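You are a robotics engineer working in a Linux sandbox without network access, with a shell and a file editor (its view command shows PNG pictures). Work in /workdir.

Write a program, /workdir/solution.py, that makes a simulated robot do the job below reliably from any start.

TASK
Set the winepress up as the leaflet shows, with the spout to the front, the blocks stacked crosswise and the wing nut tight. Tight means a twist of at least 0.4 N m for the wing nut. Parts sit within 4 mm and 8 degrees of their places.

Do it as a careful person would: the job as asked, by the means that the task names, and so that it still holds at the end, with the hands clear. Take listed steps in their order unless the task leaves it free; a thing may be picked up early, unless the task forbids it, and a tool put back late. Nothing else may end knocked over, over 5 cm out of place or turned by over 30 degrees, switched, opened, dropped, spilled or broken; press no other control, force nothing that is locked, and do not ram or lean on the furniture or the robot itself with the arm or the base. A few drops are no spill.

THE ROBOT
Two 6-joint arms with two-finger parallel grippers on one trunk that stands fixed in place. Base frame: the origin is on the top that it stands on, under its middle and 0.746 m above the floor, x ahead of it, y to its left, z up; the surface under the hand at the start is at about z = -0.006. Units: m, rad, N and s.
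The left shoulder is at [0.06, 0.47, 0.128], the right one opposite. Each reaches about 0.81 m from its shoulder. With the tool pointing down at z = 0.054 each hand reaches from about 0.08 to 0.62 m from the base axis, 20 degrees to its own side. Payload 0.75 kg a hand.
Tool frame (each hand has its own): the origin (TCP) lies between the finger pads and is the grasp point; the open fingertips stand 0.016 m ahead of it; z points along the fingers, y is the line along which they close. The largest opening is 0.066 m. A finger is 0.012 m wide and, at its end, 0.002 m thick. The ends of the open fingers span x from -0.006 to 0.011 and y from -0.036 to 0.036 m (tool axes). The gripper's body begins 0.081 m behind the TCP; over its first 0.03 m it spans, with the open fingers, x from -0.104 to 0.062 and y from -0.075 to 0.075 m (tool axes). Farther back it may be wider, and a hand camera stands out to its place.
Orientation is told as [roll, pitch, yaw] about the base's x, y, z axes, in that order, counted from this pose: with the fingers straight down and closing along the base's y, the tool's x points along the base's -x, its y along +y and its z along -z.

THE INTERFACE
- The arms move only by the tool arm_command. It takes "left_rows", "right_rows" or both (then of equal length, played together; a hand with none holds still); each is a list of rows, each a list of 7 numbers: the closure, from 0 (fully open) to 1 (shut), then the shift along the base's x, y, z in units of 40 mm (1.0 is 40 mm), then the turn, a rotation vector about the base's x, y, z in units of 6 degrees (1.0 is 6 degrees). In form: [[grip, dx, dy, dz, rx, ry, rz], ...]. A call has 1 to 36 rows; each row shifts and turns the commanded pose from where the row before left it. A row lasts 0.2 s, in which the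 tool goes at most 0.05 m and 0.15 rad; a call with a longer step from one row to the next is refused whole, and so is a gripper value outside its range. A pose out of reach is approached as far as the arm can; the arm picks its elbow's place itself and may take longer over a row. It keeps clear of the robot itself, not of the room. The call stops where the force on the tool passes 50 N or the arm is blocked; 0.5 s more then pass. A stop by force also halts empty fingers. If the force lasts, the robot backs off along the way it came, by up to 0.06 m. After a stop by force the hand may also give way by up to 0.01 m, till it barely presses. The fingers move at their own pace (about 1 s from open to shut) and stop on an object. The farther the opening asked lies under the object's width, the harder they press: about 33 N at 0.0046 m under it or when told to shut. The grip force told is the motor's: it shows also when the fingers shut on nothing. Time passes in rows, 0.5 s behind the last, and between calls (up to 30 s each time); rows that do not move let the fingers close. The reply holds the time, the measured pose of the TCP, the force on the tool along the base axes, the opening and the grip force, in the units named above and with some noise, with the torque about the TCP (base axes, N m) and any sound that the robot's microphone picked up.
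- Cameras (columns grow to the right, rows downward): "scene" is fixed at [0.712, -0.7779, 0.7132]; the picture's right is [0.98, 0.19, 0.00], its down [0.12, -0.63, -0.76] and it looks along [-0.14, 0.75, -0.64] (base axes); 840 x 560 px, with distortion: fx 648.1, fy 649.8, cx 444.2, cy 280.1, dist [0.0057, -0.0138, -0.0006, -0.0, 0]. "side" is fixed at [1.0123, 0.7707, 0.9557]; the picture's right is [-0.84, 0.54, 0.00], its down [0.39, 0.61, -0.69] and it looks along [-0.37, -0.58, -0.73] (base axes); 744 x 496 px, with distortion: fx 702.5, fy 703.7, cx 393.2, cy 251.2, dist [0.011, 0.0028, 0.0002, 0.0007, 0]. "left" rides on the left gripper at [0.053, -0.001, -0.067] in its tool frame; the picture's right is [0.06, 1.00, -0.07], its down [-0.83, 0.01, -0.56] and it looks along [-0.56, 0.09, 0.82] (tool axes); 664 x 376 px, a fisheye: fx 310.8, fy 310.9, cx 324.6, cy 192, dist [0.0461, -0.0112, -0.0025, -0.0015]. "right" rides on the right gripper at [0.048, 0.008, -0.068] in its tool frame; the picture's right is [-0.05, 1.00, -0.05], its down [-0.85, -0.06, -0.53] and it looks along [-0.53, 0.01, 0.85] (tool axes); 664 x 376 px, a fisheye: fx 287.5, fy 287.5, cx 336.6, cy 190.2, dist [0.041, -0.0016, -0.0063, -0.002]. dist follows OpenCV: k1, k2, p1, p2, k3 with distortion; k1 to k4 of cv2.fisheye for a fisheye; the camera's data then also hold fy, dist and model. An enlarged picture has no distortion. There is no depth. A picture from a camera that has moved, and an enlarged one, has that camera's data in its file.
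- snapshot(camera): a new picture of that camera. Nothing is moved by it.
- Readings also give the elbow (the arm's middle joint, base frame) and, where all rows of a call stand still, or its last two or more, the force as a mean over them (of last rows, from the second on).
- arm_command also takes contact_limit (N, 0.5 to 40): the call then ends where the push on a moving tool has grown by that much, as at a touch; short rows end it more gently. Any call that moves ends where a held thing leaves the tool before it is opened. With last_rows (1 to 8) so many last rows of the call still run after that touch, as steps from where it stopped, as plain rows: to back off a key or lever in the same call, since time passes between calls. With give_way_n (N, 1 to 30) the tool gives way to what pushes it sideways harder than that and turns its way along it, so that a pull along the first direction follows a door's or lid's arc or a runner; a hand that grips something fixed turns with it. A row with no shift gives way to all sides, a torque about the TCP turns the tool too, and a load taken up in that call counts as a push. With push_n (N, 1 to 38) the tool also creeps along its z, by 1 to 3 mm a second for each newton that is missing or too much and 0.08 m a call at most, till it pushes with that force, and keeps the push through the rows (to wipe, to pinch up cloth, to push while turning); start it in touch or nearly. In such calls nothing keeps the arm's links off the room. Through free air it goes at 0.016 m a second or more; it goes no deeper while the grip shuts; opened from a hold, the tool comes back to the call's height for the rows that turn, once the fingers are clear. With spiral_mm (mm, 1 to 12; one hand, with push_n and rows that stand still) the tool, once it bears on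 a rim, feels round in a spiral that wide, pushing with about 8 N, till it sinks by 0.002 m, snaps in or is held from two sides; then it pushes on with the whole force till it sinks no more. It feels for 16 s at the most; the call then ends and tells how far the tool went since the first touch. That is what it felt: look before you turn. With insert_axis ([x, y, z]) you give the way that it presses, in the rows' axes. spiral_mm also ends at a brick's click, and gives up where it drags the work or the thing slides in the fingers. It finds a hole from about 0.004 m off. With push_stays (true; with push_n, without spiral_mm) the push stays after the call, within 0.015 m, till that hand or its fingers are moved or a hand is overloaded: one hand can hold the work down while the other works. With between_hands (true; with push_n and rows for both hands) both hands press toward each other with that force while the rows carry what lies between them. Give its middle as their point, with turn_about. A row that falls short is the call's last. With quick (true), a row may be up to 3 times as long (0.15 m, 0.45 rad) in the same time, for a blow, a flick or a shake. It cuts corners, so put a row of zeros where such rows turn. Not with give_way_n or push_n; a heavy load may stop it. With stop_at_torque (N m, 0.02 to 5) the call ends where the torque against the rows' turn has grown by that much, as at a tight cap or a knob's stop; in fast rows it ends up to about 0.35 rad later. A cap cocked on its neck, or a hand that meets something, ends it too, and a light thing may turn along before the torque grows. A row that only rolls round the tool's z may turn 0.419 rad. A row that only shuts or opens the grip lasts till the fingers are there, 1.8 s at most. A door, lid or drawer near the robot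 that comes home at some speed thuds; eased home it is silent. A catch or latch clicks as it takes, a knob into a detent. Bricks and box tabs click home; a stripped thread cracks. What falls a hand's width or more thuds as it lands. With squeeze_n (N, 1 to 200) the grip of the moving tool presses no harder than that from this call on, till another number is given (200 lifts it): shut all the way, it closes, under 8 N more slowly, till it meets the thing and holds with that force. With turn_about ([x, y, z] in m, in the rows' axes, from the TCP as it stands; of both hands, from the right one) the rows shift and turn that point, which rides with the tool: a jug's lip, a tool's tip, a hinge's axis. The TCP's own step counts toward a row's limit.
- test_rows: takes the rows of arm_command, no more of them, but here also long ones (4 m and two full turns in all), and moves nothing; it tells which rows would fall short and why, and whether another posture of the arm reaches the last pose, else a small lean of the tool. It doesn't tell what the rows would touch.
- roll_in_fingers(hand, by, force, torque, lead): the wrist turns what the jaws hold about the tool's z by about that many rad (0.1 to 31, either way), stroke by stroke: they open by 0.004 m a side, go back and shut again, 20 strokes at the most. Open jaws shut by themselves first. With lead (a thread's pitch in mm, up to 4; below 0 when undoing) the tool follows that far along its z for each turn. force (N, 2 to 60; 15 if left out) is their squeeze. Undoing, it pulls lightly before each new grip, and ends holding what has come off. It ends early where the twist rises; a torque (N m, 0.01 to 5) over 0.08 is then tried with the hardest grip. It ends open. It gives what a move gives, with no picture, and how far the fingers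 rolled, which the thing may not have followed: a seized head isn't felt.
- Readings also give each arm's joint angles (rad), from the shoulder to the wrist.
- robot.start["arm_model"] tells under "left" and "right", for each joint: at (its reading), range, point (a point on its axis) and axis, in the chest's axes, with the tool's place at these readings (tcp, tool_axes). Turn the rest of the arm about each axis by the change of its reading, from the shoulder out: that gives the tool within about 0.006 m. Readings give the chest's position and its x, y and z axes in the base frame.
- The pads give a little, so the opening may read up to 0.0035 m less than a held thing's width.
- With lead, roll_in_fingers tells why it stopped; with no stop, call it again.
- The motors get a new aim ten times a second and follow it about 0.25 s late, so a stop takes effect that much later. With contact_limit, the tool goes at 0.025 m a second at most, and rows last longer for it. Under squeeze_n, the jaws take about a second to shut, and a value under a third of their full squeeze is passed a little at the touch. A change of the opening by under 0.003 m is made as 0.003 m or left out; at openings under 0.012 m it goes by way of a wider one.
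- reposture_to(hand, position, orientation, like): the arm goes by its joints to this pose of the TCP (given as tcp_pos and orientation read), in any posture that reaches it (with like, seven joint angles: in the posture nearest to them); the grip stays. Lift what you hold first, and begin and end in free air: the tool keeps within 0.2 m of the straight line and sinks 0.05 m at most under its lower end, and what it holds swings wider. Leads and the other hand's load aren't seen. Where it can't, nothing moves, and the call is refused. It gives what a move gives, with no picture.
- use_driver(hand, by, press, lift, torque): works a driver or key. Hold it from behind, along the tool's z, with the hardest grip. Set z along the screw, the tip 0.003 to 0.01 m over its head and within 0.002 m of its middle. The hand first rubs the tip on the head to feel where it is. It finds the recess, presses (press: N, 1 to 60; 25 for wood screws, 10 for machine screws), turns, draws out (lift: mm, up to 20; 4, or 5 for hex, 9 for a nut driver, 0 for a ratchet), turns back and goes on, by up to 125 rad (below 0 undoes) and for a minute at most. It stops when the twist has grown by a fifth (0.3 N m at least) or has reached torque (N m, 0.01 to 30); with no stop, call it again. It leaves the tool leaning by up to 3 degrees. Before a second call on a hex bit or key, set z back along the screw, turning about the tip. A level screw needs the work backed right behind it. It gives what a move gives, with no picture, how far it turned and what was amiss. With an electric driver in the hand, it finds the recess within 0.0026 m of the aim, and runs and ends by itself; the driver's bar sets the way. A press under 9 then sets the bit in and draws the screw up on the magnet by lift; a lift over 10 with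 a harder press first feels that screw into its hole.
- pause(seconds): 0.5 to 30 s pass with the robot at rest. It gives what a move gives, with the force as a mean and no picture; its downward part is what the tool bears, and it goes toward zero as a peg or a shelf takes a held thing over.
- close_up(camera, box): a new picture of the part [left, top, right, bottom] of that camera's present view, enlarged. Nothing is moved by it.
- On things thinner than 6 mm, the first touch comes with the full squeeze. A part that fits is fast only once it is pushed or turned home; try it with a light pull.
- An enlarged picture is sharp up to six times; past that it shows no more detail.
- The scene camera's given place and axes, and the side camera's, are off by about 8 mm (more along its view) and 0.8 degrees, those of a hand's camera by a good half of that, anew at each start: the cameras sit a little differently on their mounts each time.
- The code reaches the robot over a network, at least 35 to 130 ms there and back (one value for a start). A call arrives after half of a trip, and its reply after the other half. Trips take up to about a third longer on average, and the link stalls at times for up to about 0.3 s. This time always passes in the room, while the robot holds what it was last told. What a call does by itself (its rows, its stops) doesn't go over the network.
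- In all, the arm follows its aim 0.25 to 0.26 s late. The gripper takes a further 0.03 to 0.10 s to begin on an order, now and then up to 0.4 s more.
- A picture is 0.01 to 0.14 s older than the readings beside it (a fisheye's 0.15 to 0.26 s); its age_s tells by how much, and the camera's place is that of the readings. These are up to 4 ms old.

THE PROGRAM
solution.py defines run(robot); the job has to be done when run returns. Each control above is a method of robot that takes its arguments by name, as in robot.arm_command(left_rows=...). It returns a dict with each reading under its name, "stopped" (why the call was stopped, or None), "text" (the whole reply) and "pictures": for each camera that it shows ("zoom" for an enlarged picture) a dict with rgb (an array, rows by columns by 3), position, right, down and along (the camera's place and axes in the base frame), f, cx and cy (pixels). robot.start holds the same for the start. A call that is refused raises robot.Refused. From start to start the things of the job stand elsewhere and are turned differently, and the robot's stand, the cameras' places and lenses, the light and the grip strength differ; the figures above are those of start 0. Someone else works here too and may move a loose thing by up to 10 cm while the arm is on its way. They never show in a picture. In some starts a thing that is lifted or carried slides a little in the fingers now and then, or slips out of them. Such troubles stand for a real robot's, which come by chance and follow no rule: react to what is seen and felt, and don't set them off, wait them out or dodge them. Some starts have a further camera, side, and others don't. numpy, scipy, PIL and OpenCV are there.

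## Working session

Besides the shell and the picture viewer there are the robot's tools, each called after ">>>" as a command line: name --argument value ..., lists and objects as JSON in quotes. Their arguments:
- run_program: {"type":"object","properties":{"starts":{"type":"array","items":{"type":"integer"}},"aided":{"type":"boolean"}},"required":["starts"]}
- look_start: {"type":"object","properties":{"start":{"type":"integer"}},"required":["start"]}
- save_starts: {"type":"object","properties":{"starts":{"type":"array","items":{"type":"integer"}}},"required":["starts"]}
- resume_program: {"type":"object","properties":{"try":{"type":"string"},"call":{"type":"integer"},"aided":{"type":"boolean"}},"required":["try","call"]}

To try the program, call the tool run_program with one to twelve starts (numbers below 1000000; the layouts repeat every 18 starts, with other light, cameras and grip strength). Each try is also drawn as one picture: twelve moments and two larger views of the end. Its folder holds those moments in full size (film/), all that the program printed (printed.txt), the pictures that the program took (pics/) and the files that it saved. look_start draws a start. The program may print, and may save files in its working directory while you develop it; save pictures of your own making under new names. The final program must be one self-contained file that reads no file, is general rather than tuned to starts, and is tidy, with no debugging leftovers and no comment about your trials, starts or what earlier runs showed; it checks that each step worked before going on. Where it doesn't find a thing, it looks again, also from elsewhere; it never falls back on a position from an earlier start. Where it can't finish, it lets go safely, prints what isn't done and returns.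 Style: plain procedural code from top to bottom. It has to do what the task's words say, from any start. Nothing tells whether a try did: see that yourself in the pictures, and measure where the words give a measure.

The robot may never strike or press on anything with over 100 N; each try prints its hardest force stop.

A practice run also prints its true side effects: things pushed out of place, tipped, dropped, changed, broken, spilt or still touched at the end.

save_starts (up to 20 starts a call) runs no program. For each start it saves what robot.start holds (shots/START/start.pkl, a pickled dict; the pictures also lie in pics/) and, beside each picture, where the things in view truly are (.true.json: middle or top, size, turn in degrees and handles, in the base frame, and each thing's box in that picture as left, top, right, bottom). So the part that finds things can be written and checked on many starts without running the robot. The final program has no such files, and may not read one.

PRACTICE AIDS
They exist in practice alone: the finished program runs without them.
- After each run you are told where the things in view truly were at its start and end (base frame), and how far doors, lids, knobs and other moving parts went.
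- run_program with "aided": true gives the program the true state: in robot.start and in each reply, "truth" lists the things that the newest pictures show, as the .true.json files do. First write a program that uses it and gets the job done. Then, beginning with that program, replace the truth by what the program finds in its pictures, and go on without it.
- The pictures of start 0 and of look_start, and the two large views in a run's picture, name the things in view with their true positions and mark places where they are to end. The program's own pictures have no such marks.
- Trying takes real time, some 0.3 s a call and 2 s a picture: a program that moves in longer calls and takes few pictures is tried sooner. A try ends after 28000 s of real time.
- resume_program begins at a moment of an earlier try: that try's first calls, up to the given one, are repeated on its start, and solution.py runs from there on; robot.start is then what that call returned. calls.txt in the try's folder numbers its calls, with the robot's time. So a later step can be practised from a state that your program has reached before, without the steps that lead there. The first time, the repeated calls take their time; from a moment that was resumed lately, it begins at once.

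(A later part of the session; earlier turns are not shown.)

View /workdir/tmp/a.png

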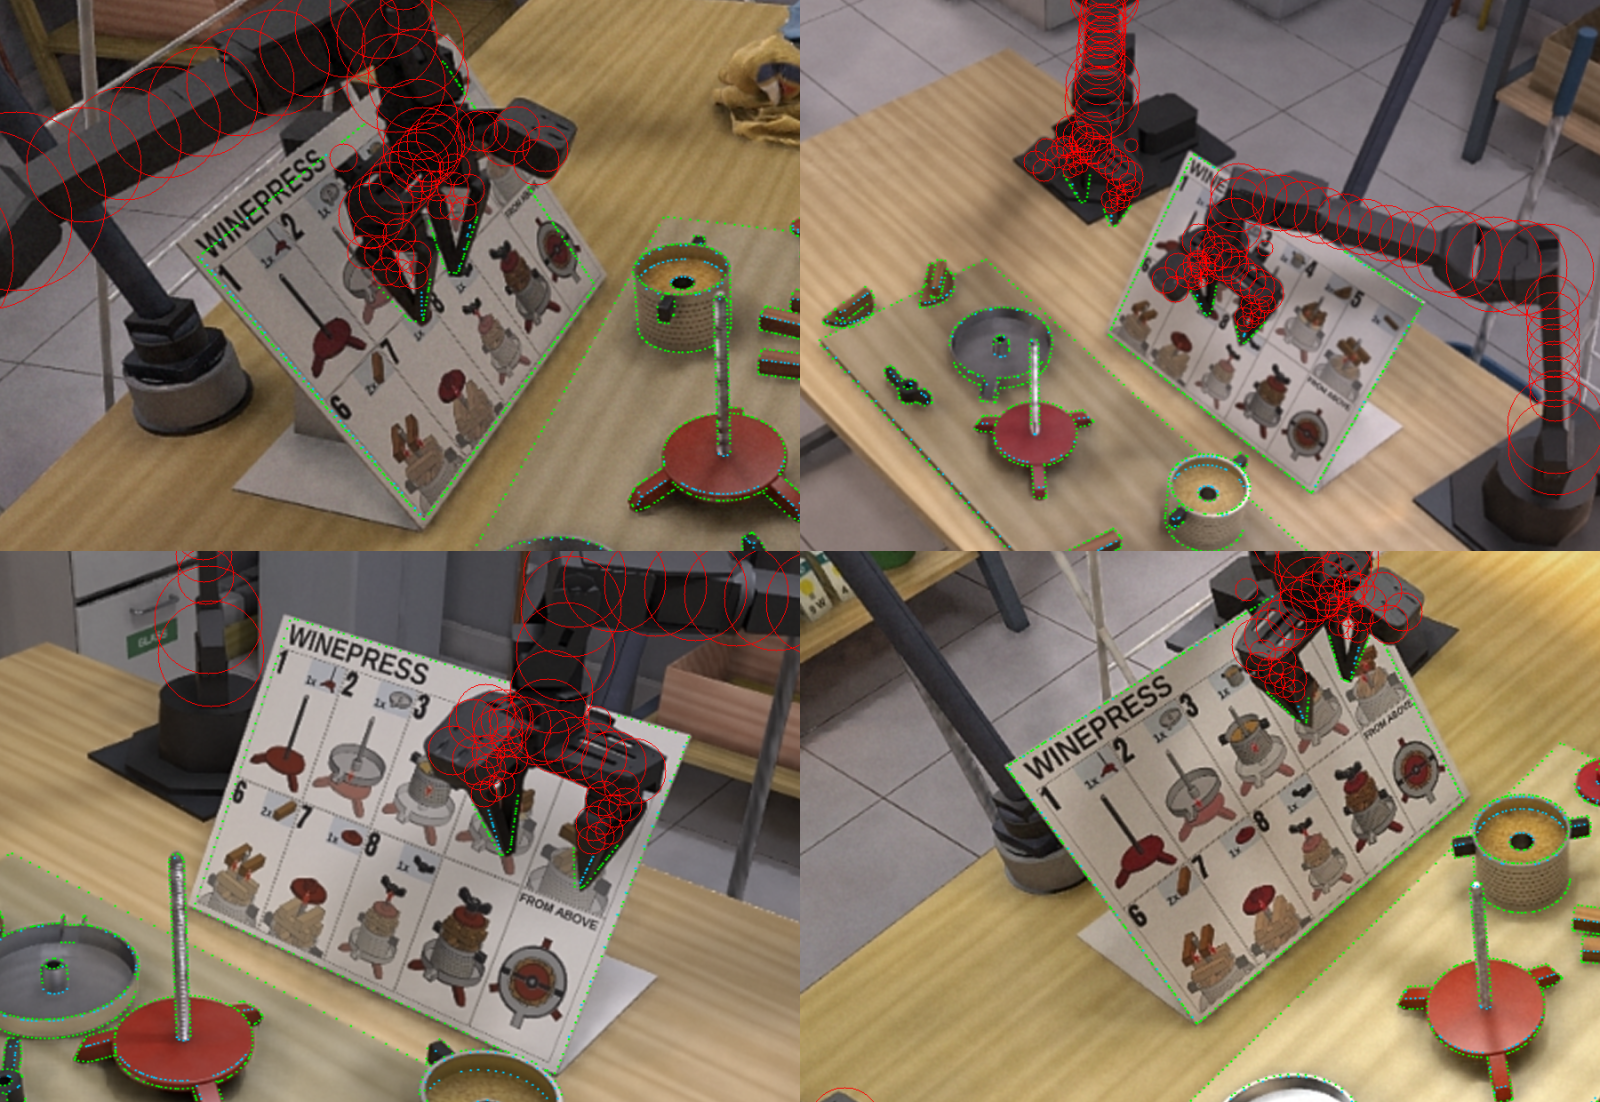

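```bash
cd /workdir && cat > tmp/t.py <<'E'
exec(open('dev/off.py').read())
import copy
D=[]
for n in range(0,18,2):
    st,T,s=start_of(n); state['belief']['size'][0]=s
    for k,(p,t) in T.items(): assume(k,p,[.001]*3+[.003+t*DEG]*2+[.007])
    for c in ('scene','side'):
        v=prepared(st['pictures'][c],c); fit(v,[k for k in known() if k!='leaflet']); D.append((v,copy.deepcopy({k:state[k] for k in ('belief','doubt')}),state['reply']))
def sc(p):
    yb,zb,yt,zt,t,w=p; SHAPES['leaflet']=shape(fin([(yb,zb),(yb+t*.866,zb-t/2),(yt+t*.866,zt-t/2),(yt,zt)],w,90),size=(3,3,3),grain=.02); o=[]
    for v,b,r in D: state.update(b); state['reply']=r; o.append(fit(v,['leaflet']).get('leaflet',0))
    return np.mean(o)
p=np.array([-96.5,5,52,264,4,420.]); best=sc(p); print(best)
for st in (3,1.5):
    for j in range(6):
        for d in (st,-st):
            q=p+d*np.eye(6)[j]; a=sc(q)
            if a>best: p,best=q,a; print(p,best); break
E
time python3 tmp/t.py
```

```text
0.72135660382822
[-96.5   2.   52.  264.    4.  420. ] 0.7213750021335225
[-96.5   2.   52.  264.    1.  420. ] 0.7489363576784802
[-96.5   3.5  52.  264.    1.  420. ] 0.7561483242953089
[-96.5   3.5  53.5 264.    1.  420. ] 0.763083708120533
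[-96.5   3.5  53.5 264.    1.  421.5] 0.7665484754678444
real	0m18.734s
user	0m25.012s
sys	0m0.385s
```

```bash
cd /workdir && python3 - <<'E'
import re
p='src/b_shapes.py'; s=open(p).read()
s=s.replace('shape(fin([(-96, 0), (-93, 0), (62, 263), (59, 265)], 420, 90), grain=0.005)','shape(fin([(-96.5, 3.5), (-95.3, 2.8), (54.3, 263.3), (53.1, 264)], 420.5, 90), size=(3, 3, 3), grain=0.005)')
s=s.replace('"basket": 0.42','"basket": 0.55')
open(p,'w').write(s)
E
cat > src/e_motion.py <<'E'
# ---------------------------------------------------------------- moving an arm

STIFFNESS = np.array([200, 137, 310, 80, 130, 40])
PAD = np.array([0.003, 0, 0.009])
FULL_OPENING = 0.066


def send(hand, steps):
    """Plays rows of shifts and turns with the present closure."""
    rows = [[state["closure"][hand], *map(float, step / np.repeat([0.04, 6 * DEG], 3))] for step in steps]
    for first in range(0, len(rows), 36):
        note(state["robot"].arm_command(**{f"{hand}_rows": rows[first:first + 36]}))
        if state["reply"]["stopped"]:
            raise Trouble(f"the {hand} arm stopped: {state['reply']['stopped']}")


def open_to(hand, opening):
    closure = float(np.clip(1 - opening / FULL_OPENING, 0, 1))
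    if abs(closure - state["closure"][hand]) > 0.02:
        state["closure"][hand] = closure
        send(hand, np.zeros((3, 6)))


def weight(hand):
    """Force and torque about the TCP from what the hand holds."""
    name = held(hand)
    if name is None:
        return np.zeros(6)
    force = -9.81 * MASS[kind(name)] * Z
    return np.r_[force, np.cross(place(name)[:3, 3] - tool(hand)[:3, 3], force)]


def friction(hand, joints):
    """The motor torques at which the joints begin to turn backward and forward."""
    pose = links(hand, joints)[2]
    reach = norm((apply(pose, -HAND_LENGTH * Z) - SHOULDER[hand])[:2])
    middle = np.array([0, 0.34 - 2.4 * reach, -0.2, 0, 0, 0])
    width = np.array([0.4, 0.45 + 4.9 * reach, 1.7, 0.1, 0.35, 0.05]) + 0.2 * np.abs(jacobian(hand, joints).T @ weight(hand))
    return middle - width, middle + width


def motor_torques(hand):
    """What the motors spend on friction now. The robot tells it as a force at the wrist."""
    force, torque = np.split(np.r_[reading(hand, "ft_force"), reading(hand, "torque")] - weight(hand), 2)
    return -jacobian(hand, read_joints(hand)).T @ np.r_[force, torque - np.cross(HAND_LENGTH * read_pose(hand)[:3, 2], force)]


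def drive(hand, path):
    """Follows joint angles, a row each. The aim leads every joint by what it takes to overcome its friction."""
    last, torque = read_joints(hand), motor_torques(hand)
    aims, lead = [last + torque / STIFFNESS], torque
    for joints in path:
        backward, forward = friction(hand, joints)
        moving = np.abs(joints - last) > 0.0012
        lead = np.where(moving, np.where(joints > last, np.maximum(forward, torque), np.minimum(backward, torque)), lead)
        if len(aims) == 1:
            aims.append(last + lead / STIFFNESS)
        last, aim = np.where(moving, joints, last), joints + lead / STIFFNESS
        step = difference(*links(hand, np.array([aim, aims[-1]]))[2])
        aims += list(np.linspace(aims[-1], aim, int(max(norm(step[:3]) / 0.046, norm(step[3:]) / 0.14)) + 2)[1:])
    poses = links(hand, np.array(aims))[2]
    send(hand, [difference(b, a) for a, b in zip(poses, poses[1:])])


def straight(hand, start, end, stride):
    step = difference(end, start)
    count = int(max(norm(step[:3]) / stride, norm(step[3:]) / (5 * stride))) + 1
    return joints_for(hand, nudged(start, step * np.arange(1, count + 1)[:, None] / count))


def glide(hand, pose, stride=0.012):
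    path = straight(hand, tool(hand), pose, stride)
    if not np.isfinite(strain(path, spare=0)).all() or np.abs(np.diff([read_joints(hand), *path], axis=0)).max() > 0.7:
        raise Trouble(f"out of the {hand} arm's reach")
    drive(hand, path)


def settle(hand, pose, level=0.0009, height=0.0015):
    """Glides to a pose and corrects until the readings are within these bounds of it. Tells whether they are."""
    for _ in range(5):
        miss = difference(pose, tool(hand))
        if norm(miss[:2]) < level and abs(miss[2]) < height and norm(miss[3:]) < 0.012:
            return True
        glide(hand, pose)
    return False


# ---------------------------------------------------------------- keeping clear

LOWEST = np.array([-2.5, -1.2, 0.42, -2.9, 0.12, -2.95])
HIGHEST = np.array([2.5, 1.19, 2.8, 2.9, 1.97, 2.95])
TIP_POINTS = SHAPES["finger+"]["points"][SHAPES["finger+"]["sharp"]]


def strain(joints, spare=1.0):
    """A cost that grows toward the joints' limits, the stretched elbow and the straight wrist, and is infinite at them."""
    room = np.minimum(joints - LOWEST, HIGHEST - joints) - spare * np.array([0.1, 0.03, 0.12, 0.15, 0.12, 0.15])
    cost = (np.maximum(1 - room / [0.3, 0.15, 0.45, 0.8, 0.25, 0.5], 0) ** 2) @ [1, 1, 2, 1, 1, 1]
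    return np.where((room > 0).all(-1), cost, np.inf)


def skin(name):
    return SHAPES[kind(name)]["skin"] * factors(name)


def obstacles(*without):
    return cKDTree(np.concatenate([apply(place(name), skin(name)) for name in known(THINGS[1:]) if name not in without]))


def over_board(points, border=0.0):
    return (np.abs(apply(inverse(place("board")), points)[..., :2]) < factors("board")[:2] * [0.405, 0.154] - border).all(-1)


def clearance(points, tree, horizon):
    ground = place("board")[2, 3] - 0.0115 * ~over_board(points, -0.005)
    return np.minimum(tree.query(points, distance_upper_bound=horizon)[0], points[..., 2] - ground)


def crowding(hand, joints, opening, tree, berth=1.0, load=np.zeros((0, 3))):
    """For each posture a cost that is 0 with room to spare and passes 1 about where the arm or its load touches something."""
    centres, radii = body(hand, joints, opening)
    tips = TIP_POINTS + Y * opening / 2
    points = apply(tool(hand, joints), np.concatenate([tips, tips * [1, -1, 1], load]))
    cost = 0.5 * (np.maximum(1 - clearance(points, tree, 0.004 * berth) / (0.004 * berth), 0) ** 2).sum(1)
    for group in (radii < 0.02, radii >= 0.02):
        margin = radii[group] * 0.45 * berth
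        room = clearance(centres[:, group], tree, (radii[group] + margin).max()) - radii[group]
        cost = cost + 2 * (np.maximum(1 - room / margin, 0) ** 2).sum(1)
    return cost


def meets_other_arm(hand, joints):
    (mine, my_radii), (its, its_radii) = body(hand, joints, FULL_OPENING), body(other(hand), read_joints(other(hand)), FULL_OPENING)
    return (norm(mine[:, :, None] - its) < my_radii[:, None] + its_radii + 0.03).any()


def lifted(hand, pose, height, reach=0.58):
    """The pose raised, and drawn toward the shoulder as far as it takes to keep the wrist within reach."""
    wrist = apply(raised(pose, height), -HAND_LENGTH * Z) - SHOULDER[hand]
    excess = max(norm(wrist[:2]) - np.sqrt(max(reach ** 2 - wrist[2] ** 2, 0.02)), 0) if height else 0
    return frame(-excess * unit(wrist * [1, 1, 0])) @ raised(pose, height)


def route(hand, corners, stride):
    """Joint angles through these corners, in steps that move the tool by about a stride."""
    path = []
    for start, end in zip(corners, corners[1:]):
        poses = links(hand, np.linspace(start, end, 6))[2]
        steps = np.array([difference(b, a) for a, b in zip(poses, poses[1:])])
        count = int(np.ceil(max(norm(steps[:, :3]).sum(), norm(steps[:, 3:]).sum() / 4, np.abs(end - start).max() / 5) / stride - 0.05))
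        path += list(np.linspace(start, end, count + 1)[1:])
    return np.array(path or [corners[-1]])


def travel(hand, pose):
    """Goes to a pose by the shortest of some raised ways that keeps the arm and its load clear."""
    name, here, start, end = held(hand), tool(hand), read_joints(hand), joints_for(hand, pose)
    if not np.isfinite(strain(end, spare=0)):
        raise Trouble(f"out of the {hand} arm's reach")
    heights = (0, 0.05, 0.11, 0.18, 0.26)
    ups = [start] + [joints_for(hand, lifted(hand, here, height)) for height in heights[1:]]
    downs = [joints_for(hand, lifted(hand, pose, height)) for height in heights]
    ways = [np.array([start, up, down, end]) for up in ups for down in downs]
    ways = [way for way in ways if np.isfinite(way).all() and np.isfinite(strain(way[(way != start).any(1)], spare=0)).all()]
    ways.sort(key=lambda way: norm(np.diff(links(hand, way)[2][:, :3, 3], axis=0)).sum())
    load = apply(state["belief"][name], skin(name)[:300]) if name else np.zeros((0, 3))
    tree, best = obstacles(name), (np.inf, None)
    for way in ways:
        path = np.vstack([start, route(hand, way, 0.012)])
        cost = crowding(hand, path, reading(hand, "finger_gap"), tree, 2.0, load)
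        allowed = 1.3 * np.maximum(cost[0] * (np.arange(len(path)) < 6), cost[-1] * (np.arange(len(path))[::-1] < 6))
        excess = np.maximum(cost - allowed, 0).max() + 1000 * meets_other_arm(hand, path[::3])
        if excess < best[0] - 0.3:
            best = (excess, way)
        if excess < 0.3:
            break
    if best[0] > 40:
        raise Trouble(f"no free way for the {hand} arm")
    drive(hand, route(hand, best[1], 0.018 if name else 0.028))


E
cat > src/f_plan.py <<'E'
# ---------------------------------------------------------------- choosing grips

WIDTH = {"pan": 0.003, "basket": 0.004, "moon": 0.0146, "block": 0.02, "plate": 0.0282, "nut": 0.03, "stand": 0.0166}
SEAT = {"pan": 0.037, "basket": 0.04, "moon": 0.0963, "lower": 0.1263, "upper": 0.1461, "plate": 0.1659, "nut": 0.1975}
TILTS = np.array([-30, -15, 0, 15, 27, 37, 45, 52]) * DEG


def pinches(what):
    """Where a kind of thing can be pinched: (x, y, z) in mm, the azimuth along the pinched faces in degrees, and a cost."""
    around = range(0, 360, 15)
    if what == "pan":
        return [(*swept((75.5, 14), np.array([a * DEG]))[0], a + side, 0) for a in around if abs(a - 270) > 20 for side in (90, -90)]
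    if what == "basket":
        return [(*swept((51.7, 67.5), np.array([a * DEG]))[0], a + side, 0) for a in around if 20 < a % 180 < 160 for side in (90, -90)]
    if what == "moon":
        return [(24, y, 21.5, a, (y / 35) ** 2) for y in (-22, -11, 0, 11, 22) for a in (90, -90)]
    if what == "block":
        return [(x, 0, 11.5, a, (x / 50) ** 2) for x in (-32, -22, -11, 0, 11, 22, 32) for a in (0, 180)]
    if what == "plate":
        return [(0, 0, 18, a, 0) for a in around]
    return [(0, 0, 13, a + side, (a / 35) ** 2) for a in (-30, -15, 0, 15, 30) for side in (0, 180)]


def grips(name, lean=0.0):
    """All grips as tool poses in the thing's axes, leaning sideways by so much, and their costs."""
    table = np.array(pinches(kind(name)))
    pinch = frame(table[:, :3] * scale() / 1000) @ about(Z, table[:, 3] * DEG) @ about(X, lean)
    poses = pinch[:, None] @ pointing(0, TILTS) @ frame(-PAD)
    return poses.reshape(-1, 4, 4), (table[:, 4:] + ((TILTS - 0.4) / 1.0) ** 2).ravel()


def opening_for(name):
    return WIDTH[kind(name)] * scale() + 0.012


def rolled(angle):
    """A block tipped over one of its long bottom edges."""
    edge_at = Y * -np.sign(angle) * 0.01 * scale()
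    return frame(edge_at) @ about(X, angle) @ frame(-edge_at)


def hover_height(name, goal):
    """How far over its place, given in the stand's axes, a part is lined up."""
    if kind(name) in ("moon", "block"):
        return 0.027 if kind(name) == "moon" else 0.012
    return SPINDLE_TOP * scale() - goal[2, 3] + 0.007


def backed_off(pose):
    """From where a hand looks at its grip before it takes it, and where it goes after letting go."""
    return raised(pose, 0.025) @ frame(Z * -0.045)


def strains(poses, rise):
    """The strain for each hand at tool poses and on the way up from them."""
    ways = (poses, backed_off(poses), *[raised(poses, height) for height in np.arange(rise, 0, -0.07)])
    return np.stack([np.max([strain(joints_for(hand, way)) for way in ways], 0) for hand in HANDS], -2)


def grip_crowding(name, pose, hand, tools, rise, tree):
    """The crowding of tool poses by the other things, on the way up too, and by the gripped thing at its pose."""
    joints = joints_for(hand, tools)
    ways = [joints, joints_for(hand, backed_off(tools))] + [joints_for(hand, raised(tools, height)) for height in np.arange(rise, 0, -0.05)]
    by_others = np.max([crowding(hand, way, opening_for(name), tree) for way in ways], 0)
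    return by_others + 0.5 * crowding(hand, joints, opening_for(name), cKDTree(apply(pose, skin(name))))


def free_poses(name, tree):
    """Poses on the board at which a part can be put down to be gripped anew."""
    middle = skin(name).mean(0) * [1, 1, 0]
    grid = np.array([(x, y, 0) for x in np.linspace(-0.33, 0.33, 13) for y in (-0.11, -0.04, 0.04, 0.11)])
    spots = np.vstack([apply(place("board"), grid), [*apply(place(name), middle)[:2], place("board")[2, 3]]])
    spots = spots[over_board(spots, 0.04) & (tree.query(spots + 0.01 * Z)[0] > 0.03)]
    poses = (frame(spots)[:, None] @ about(Z, np.arange(0, 360, 30) * DEG) @ frame(-middle)).reshape(-1, 4, 4)
    return poses[np.isinf(tree.query(apply(poses, skin(name)[:150]), distance_upper_bound=0.015)[0]).all(1)]


def plan(name, goals, regrips):
    """The cheapest way to bring a part to one of its goals, which are given in the stand's axes.

    Gives the cost, the hand, the grip, the pose at which to let go, and the goal if that pose is one.
    Crowding is dear to work out, so it is added only where the best way so far passes.
    """
    leans = np.array([0, -10, 10, -20, 20]) * DEG
    pick_leans, goal_leans = leans[:5 if kind(name) in ("moon", "block") else 1], leans[:5 if kind(name) == "block" else 1]
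    tree, (level, grip_costs) = obstacles(name), grips(name)
    ends = [(goal, lean) for goal in goals for lean in goal_leans]
    poses = [place(name)] * len(pick_leans) + [place("stand") @ goal @ rolled(lean) for goal, lean in ends]
    first, last = len(pick_leans), len(poses)
    poses = np.array(poses + list(free_poses(name, tree) if regrips else []))
    tools = poses[:, None] @ level
    tools[:first] = [place(name) @ grips(name, lean)[0] for lean in pick_leans]
    rise = max(hover_height(name, goals[0]), 0.025)
    costs = np.concatenate([strains(tools[:first], 0.025), strains(tools[first:last], rise), strains(tools[last:], 0)])
    extra = np.r_[(pick_leans / 0.25) ** 2, [(lean / 0.2) ** 2 for _, lean in ends], 1.3 + 1.5 * norm(poses[last:, :2, 3] - poses[0, :2, 3])]
    costs += extra[:, None, None] + grip_costs / 2
    checked = np.zeros(costs.shape, bool)
    while True:
        onward = np.full(len(poses), np.inf)
        onward[first:last] = 0
        for _ in range(regrips):
            onward[last:] = (costs[last:] + (costs + onward[:, None, None]).min(0)).min((1, 2), initial=np.inf)
        ahead = costs + onward[:, None, None]
        total, stops = costs + ahead.min(0), []
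        at = total[:first].min((1, 2)).argmin()
        if total[at].min() > 25:
            return np.inf, None, None, None, None
        while not first <= at < last:
            hand, grip = np.unravel_index(total[at].argmin(), total[at].shape)
            stops += [(at, hand, grip), (ahead[:, hand, grip].argmin(), hand, grip)]
            at = stops[-1][0]
        if all(checked[stop] for stop in stops):
            (at, hand, grip), to = stops[0], stops[1][0]
            return total[stops[0]], HANDS[hand], inverse(poses[at]) @ tools[at, grip], poses[to], ends[to - first][0] if to < last else None
        for at, hand, grip in [stop for stop in stops if not checked[stop]]:
            likely = np.argsort(np.where(checked[at, hand], np.inf, total[at, hand]))[:12]
            batch = np.unique([grip, *likely[np.isfinite(total[at, hand, likely]) & ~checked[at, hand, likely]]])
            costs[at, hand, batch] += grip_crowding(name, poses[at], HANDS[hand], tools[at, batch], rise if first <= at < last else 0.025, tree)
            checked[at, hand, batch] = True


def best_plan(names, goals):
    """Of these parts the one that is brought most easily, with its plan."""
    plans = [(*plan(name, goals, 0), name) for name in names]
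    if min(found[0] for found in plans) > 3.5:
        plans = [(*plan(name, goals, 3), name) for name in names]
    best = min(plans, key=lambda found: found[0])
    if best[1] is None:
        raise Trouble(f"no grip on the {kind(names[0])} leads to its place")
    return best[1:]


def places(step):
    """The places that the leaflet shows for a step, in the stand's axes: for each one, the poses that are alike."""
    def poses(x, y, *turns):
        return [frame(np.array([x, y, SEAT[step]]) * scale()) @ about(Z, degrees * DEG) for degrees in turns]
    if step == "pan":
        return [poses(0, 0, 0)]
    if step == "basket":
        return [poses(0, 0, 0, 180)]
    if step == "moon":
        return [poses(0, 0, 0), poses(0, 0, 180)]
    if step == "lower":
        return [poses(0, 0.022, 0, 180), poses(0, -0.022, 0, 180)]
    if step == "upper":
        return [poses(0.022, 0, 90, 270), poses(-0.022, 0, 90, 270)]
    return [poses(0, 0, *range(0, 360, 15))]


E
cat > dev/plansim.py <<'E'
exec(open('dev/off.py').read())
def sim(n,shift=(0,0),yaw=0,verbose=True):
    st,T,s=start_of(n); state['belief']['size'][0]=s
    for k,(p,t) in T.items(): assume(k,p,[.001]*6)
    state['belief']['stand']=nudged(place('stand'),np.array([*shift,0,0,0,yaw]))
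    out=[]; t0=time.time()
    for step in ('pan','basket','moon','lower','upper','plate','nut'):
        slots=places(step); what='block' if step in('lower','upper') else step
        for it in range(8):
            if not slots: break
            names=[k for k in PARTS if kind(k)==what and k not in state['stack']]; goals=sum(slots,[])
            P=[(*plan(k,goals,0),k) for k in names]
            if min(p[0] for p in P)>3.5: P=[(*plan(k,goals,3),k) for k in names]
            c,h,g,to,goal,k=min(P,key=lambda p:p[0])
            if h is None: out.append(f'{step}:FAIL'); goal=goals[0]
            else: out.append(f"{step[:2]}{'' if goal is not None else '~'}{h[0].upper()}{c:.1f}/{np.degrees(np.arccos(-g[2,2])*-np.sign(g[2,0])):.0f}")
            if goal is None: state['belief'][k]=to
            else: state['belief'][k]=place('stand')@goal; state['stack'].append(k); slots=[sl for sl in slots if not any(x is goal for x in sl)]
    print(n,'r %.2f %.2f'%tuple(norm((place('stand')[:3,3]-SHOULDER[h])[:2]) for h in HANDS),*out,'%.0fs'%(time.time()-t0),flush=True)
if __name__=='__main__':
    for n in sys.argv[1:]: sim(int(n))
E
export OMP_NUM_THREADS=1 OPENBLAS_NUM_THREADS=1; python3 dev/plansim.py 0 1 2 3 4 5 6 7 8 > tmp/p1.txt 2>&1 & sleep 2; python3 dev/plansim.py 9 10 11 12 13 14 15 16 17 > tmp/p2.txt 2>&1; wait; cat tmp/p1.txt tmp/p2.txt
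```

```text
0 r 0.69 0.65 paR0.8/45 baL3.3/52 moR2.1/52 mo~R8.8/0 moL5.0/52 loL5.3/45 lo~L6.0/0 loR1.9/52 upL2.6/52 upL4.0/52 plL1.4/52 nu~R14.6/27 nuR0.3/45 19s
1 r 0.62 0.63 pa~R3.5/15 paR0.5/45 baL0.6/45 moR1.9/45 mo~R6.1/0 moL2.8/45 loL1.7/52 loL1.8/52 upL2.0/52 upL2.5/52 plL1.1/52 nuR4.7/37 8s
2 r 0.56 0.69 paR1.4/45 baL0.3/27 mo~R5.1/0 moL1.5/45 mo~R5.3/15 moL1.7/52 loL1.3/15 loL1.3/15 upL1.8/52 upL2.0/52 plL0.8/27 nuR0.9/52 8s
3 r 0.65 0.58 paR0.2/27 baL0.9/45 moR0.8/45 moR1.8/-30 loL0.6/52 loL2.1/52 upL0.9/37 upL0.8/52 plL0.7/45 nuR0.1/37 2s
4 r 0.67 0.66 paR0.4/45 baL1.9/52 moR3.0/52 mo~R4.4/15 moR1.2/45 loL0.7/52 loL2.7/52 upL1.3/52 upL3.2/52 plL0.7/52 nuR0.5/52 2s
5 r 0.61 0.62 paR0.4/45 baL0.5/45 moR1.3/45 mo~R7.5/18 moL2.7/45 loL1.6/52 loL1.7/27 upL2.8/15 up~L5.1/15 upL1.1/52 plL0.8/52 nuR0.6/52 13s
6 r 0.60 0.65 paR0.4/45 baL0.3/37 moR0.9/45 moR1.0/52 loL0.5/27 loL0.5/27 upL0.7/52 upL4.6/45 plL0.6/37 nu~R4.0/27 nuR0.3/45 4s
7 r 0.69 0.63 paR0.5/45 baL3.3/52 moR1.7/37 moR1.7/45 loL1.7/52 loL4.1/52 up~L5.7/0 upR1.5/37 up~L5.8/15 upR1.1/52 plL1.2/52 nuR0.4/45 13s
8 r 0.65 0.60 paR0.8/27 baL1.1/45 moR0.9/45 mo~R4.4/37 moR1.1/45 loL1.5/52 loL1.5/52 upL2.4/52 up~L5.5/0 upR1.8/37 plL0.8/52 nuR0.3/37 7s
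9 r 0.66 0.58 paR0.4/27 baL2.1/52 moR1.3/45 moR2.9/38 loL0.7/52 loL0.9/52 up~L4.8/15 upR1.3/27 up~L5.0/15 upR1.3/27 plL1.0/52 nuR0.1/37 14s
10 r 0.57 0.72 pa~R3.3/15 paL0.4/37 baL0.3/37 mo~R4.3/15 moL1.1/52 mo~R6.2/18 moL1.2/52 loL0.5/15 loL0.5/27 upL0.6/27 upL0.7/52 plL0.5/27 nu~R3.8/45 nuL0.2/37 7s
11 r 0.59 0.62 paR0.2/37 baL0.3/37 mo~R4.5/15 moL1.4/45 mo~R5.7/15 moL1.2/37 loL1.5/52 loL1.5/52 upL1.6/52 upL1.7/27 plL0.7/52 nuR1.1/37 7s
12 r 0.68 0.66 paR0.7/45 baL3.7/52 mo~R5.4/0 moL1.7/45 mo~R5.7/27 moL1.7/52 loL3.0/52 lo~L5.0/0 loR1.5/52 upL0.9/52 upL2.4/45 plL1.0/52 nut:FAIL 10s
13 r 0.65 0.71 paR1.8/52 baL1.0/45 moR2.4/52 moR4.8/52 loL1.6/52 loL2.2/37 up~L6.0/0 upR2.0/52 up~L14.2/-18 upR2.7/52 plL0.8/52 nu~R3.9/37 nuL0.3/45 9s
14 r 0.66 0.68 paR0.8/45 baL1.5/45 moR1.7/52 moR1.7/45 loL2.0/45 loL2.3/52 up~L5.1/0 upR1.4/52 up~L5.4/0 upR1.5/52 plL1.1/52 nuR0.9/52 9s
15 r 0.60 0.68 paL1.0/45 baL0.5/37 mo~R4.6/15 moR1.7/52 mo~R5.3/15 moL1.8/45 loL1.6/52 loL1.6/52 upL1.8/52 upL4.1/45 plL1.1/37 nut:FAIL 8s
16 r 0.70 0.55 paR0.3/27 ba~L3.3/15 baR0.3/37 moR1.5/45 moR1.9/45 loL2.3/52 lo~L5.6/0 loR1.5/27 upL2.8/52 up~L6.8/52 upR1.6/27 plL1.6/52 nuR0.0/27 18s
17 r 0.67 0.69 pa~R3.5/15 paL0.6/45 baL2.4/52 mo~R4.4/15 moL1.1/45 moR5.3/53 loL1.4/52 lo~L5.3/15 loR2.0/52 upL0.7/52 upL1.0/52 plL0.6/52 nuR0.9/52 6s
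```

```bash
cd /workdir && ls -la . src dev && cat build.py
```

```text
.:
total 60
drwxr-xr-x  9 agent agent 4096 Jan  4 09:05 .
drwxr-xr-x 22 root  root  4096 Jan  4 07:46 ..
-rw-r--r--  1 agent agent  306 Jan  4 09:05 build.py
drwxr-xr-x  2 agent agent 4096 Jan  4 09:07 dev
-rw-r--r--  1 agent agent  567 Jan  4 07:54 mont.py
drwxr-xr-x  2 agent agent 4096 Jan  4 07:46 pics
drwxr-xr-x 14 agent agent 4096 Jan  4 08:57 runs
drwxr-xr-x 26 agent agent 4096 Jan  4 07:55 shots
-rw-r--r--  1 agent agent 9352 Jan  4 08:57 solution.py
drwxr-xr-x  2 agent agent 4096 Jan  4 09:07 src
drwxr-xr-x  3 agent agent 4096 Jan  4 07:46 start0
drwxr-xr-x  2 agent agent 4096 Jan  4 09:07 tmp

dev:
total 144
drwxr-xr-x 2 agent agent  4096 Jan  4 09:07 .
drwxr-xr-x 9 agent agent  4096 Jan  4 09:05 ..
-rw-r--r-- 1 agent agent  6135 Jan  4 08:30 base.py
-rw-r--r-- 1 agent agent   625 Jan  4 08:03 e1.py
-rw-r--r-- 1 agent agent  2674 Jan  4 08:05 e2.py
-rw-r--r-- 1 agent agent  3005 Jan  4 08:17 e3.py
-rw-r--r-- 1 agent agent  2339 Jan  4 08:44 e4.py
-rw-r--r-- 1 agent agent  2270 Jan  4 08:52 e5.py
-rw-r--r-- 1 agent agent   779 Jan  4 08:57 e6.py
-rw-r--r-- 1 agent agent  6223 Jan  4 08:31 geo.py
-rw-r--r-- 1 agent agent  4267 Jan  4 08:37 kin.py
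-rw-r--r-- 1 agent agent   502 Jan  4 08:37 kin2.py
-rw-r--r-- 1 agent agent  1878 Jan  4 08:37 kin3.py
-rw-r--r-- 1 agent agent  2041 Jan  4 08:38 kin4.py
-rw-r--r-- 1 agent agent   727 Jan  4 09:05 off.py
-rw-r--r-- 1 agent agent  1401 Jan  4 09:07 plansim.py
-rw-r--r-- 1 agent agent 50571 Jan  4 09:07 sol.py
-rw-r--r-- 1 agent agent  2438 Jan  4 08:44 srv.py
-rw-r--r-- 1 agent agent  1581 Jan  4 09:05 tools.py
-rw-r--r-- 1 agent agent  5901 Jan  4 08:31 vis0.py

src:
total 68
drwxr-xr-x 2 agent agent  4096 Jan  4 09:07 .
drwxr-xr-x 9 agent agent  4096 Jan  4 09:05 ..
-rw-r--r-- 1 agent agent  6223 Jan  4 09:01 a_geometry.py
-rw-r--r-- 1 agent agent 13699 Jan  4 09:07 b_shapes.py
-rw-r--r-- 1 agent agent 14036 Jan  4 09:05 c_vision.py
-rw-r--r-- 1 agent agent  8700 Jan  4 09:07 e_motion.py
-rw-r--r-- 1 agent agent  7913 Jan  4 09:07 f_plan.py
import sys,glob
code=''.join(open(f).read() for f in sorted(glob.glob('/workdir/src/*.py')))
open('/workdir/dev/sol.py','w').write(code)
if len(sys.argv)>1:
    open('/workdir/solution.py','w').write(code+''.join('\n'+(open(a).read() if a.endswith('.py') else a+'\n') for a in sys.argv[1:] if a!='final'))
```

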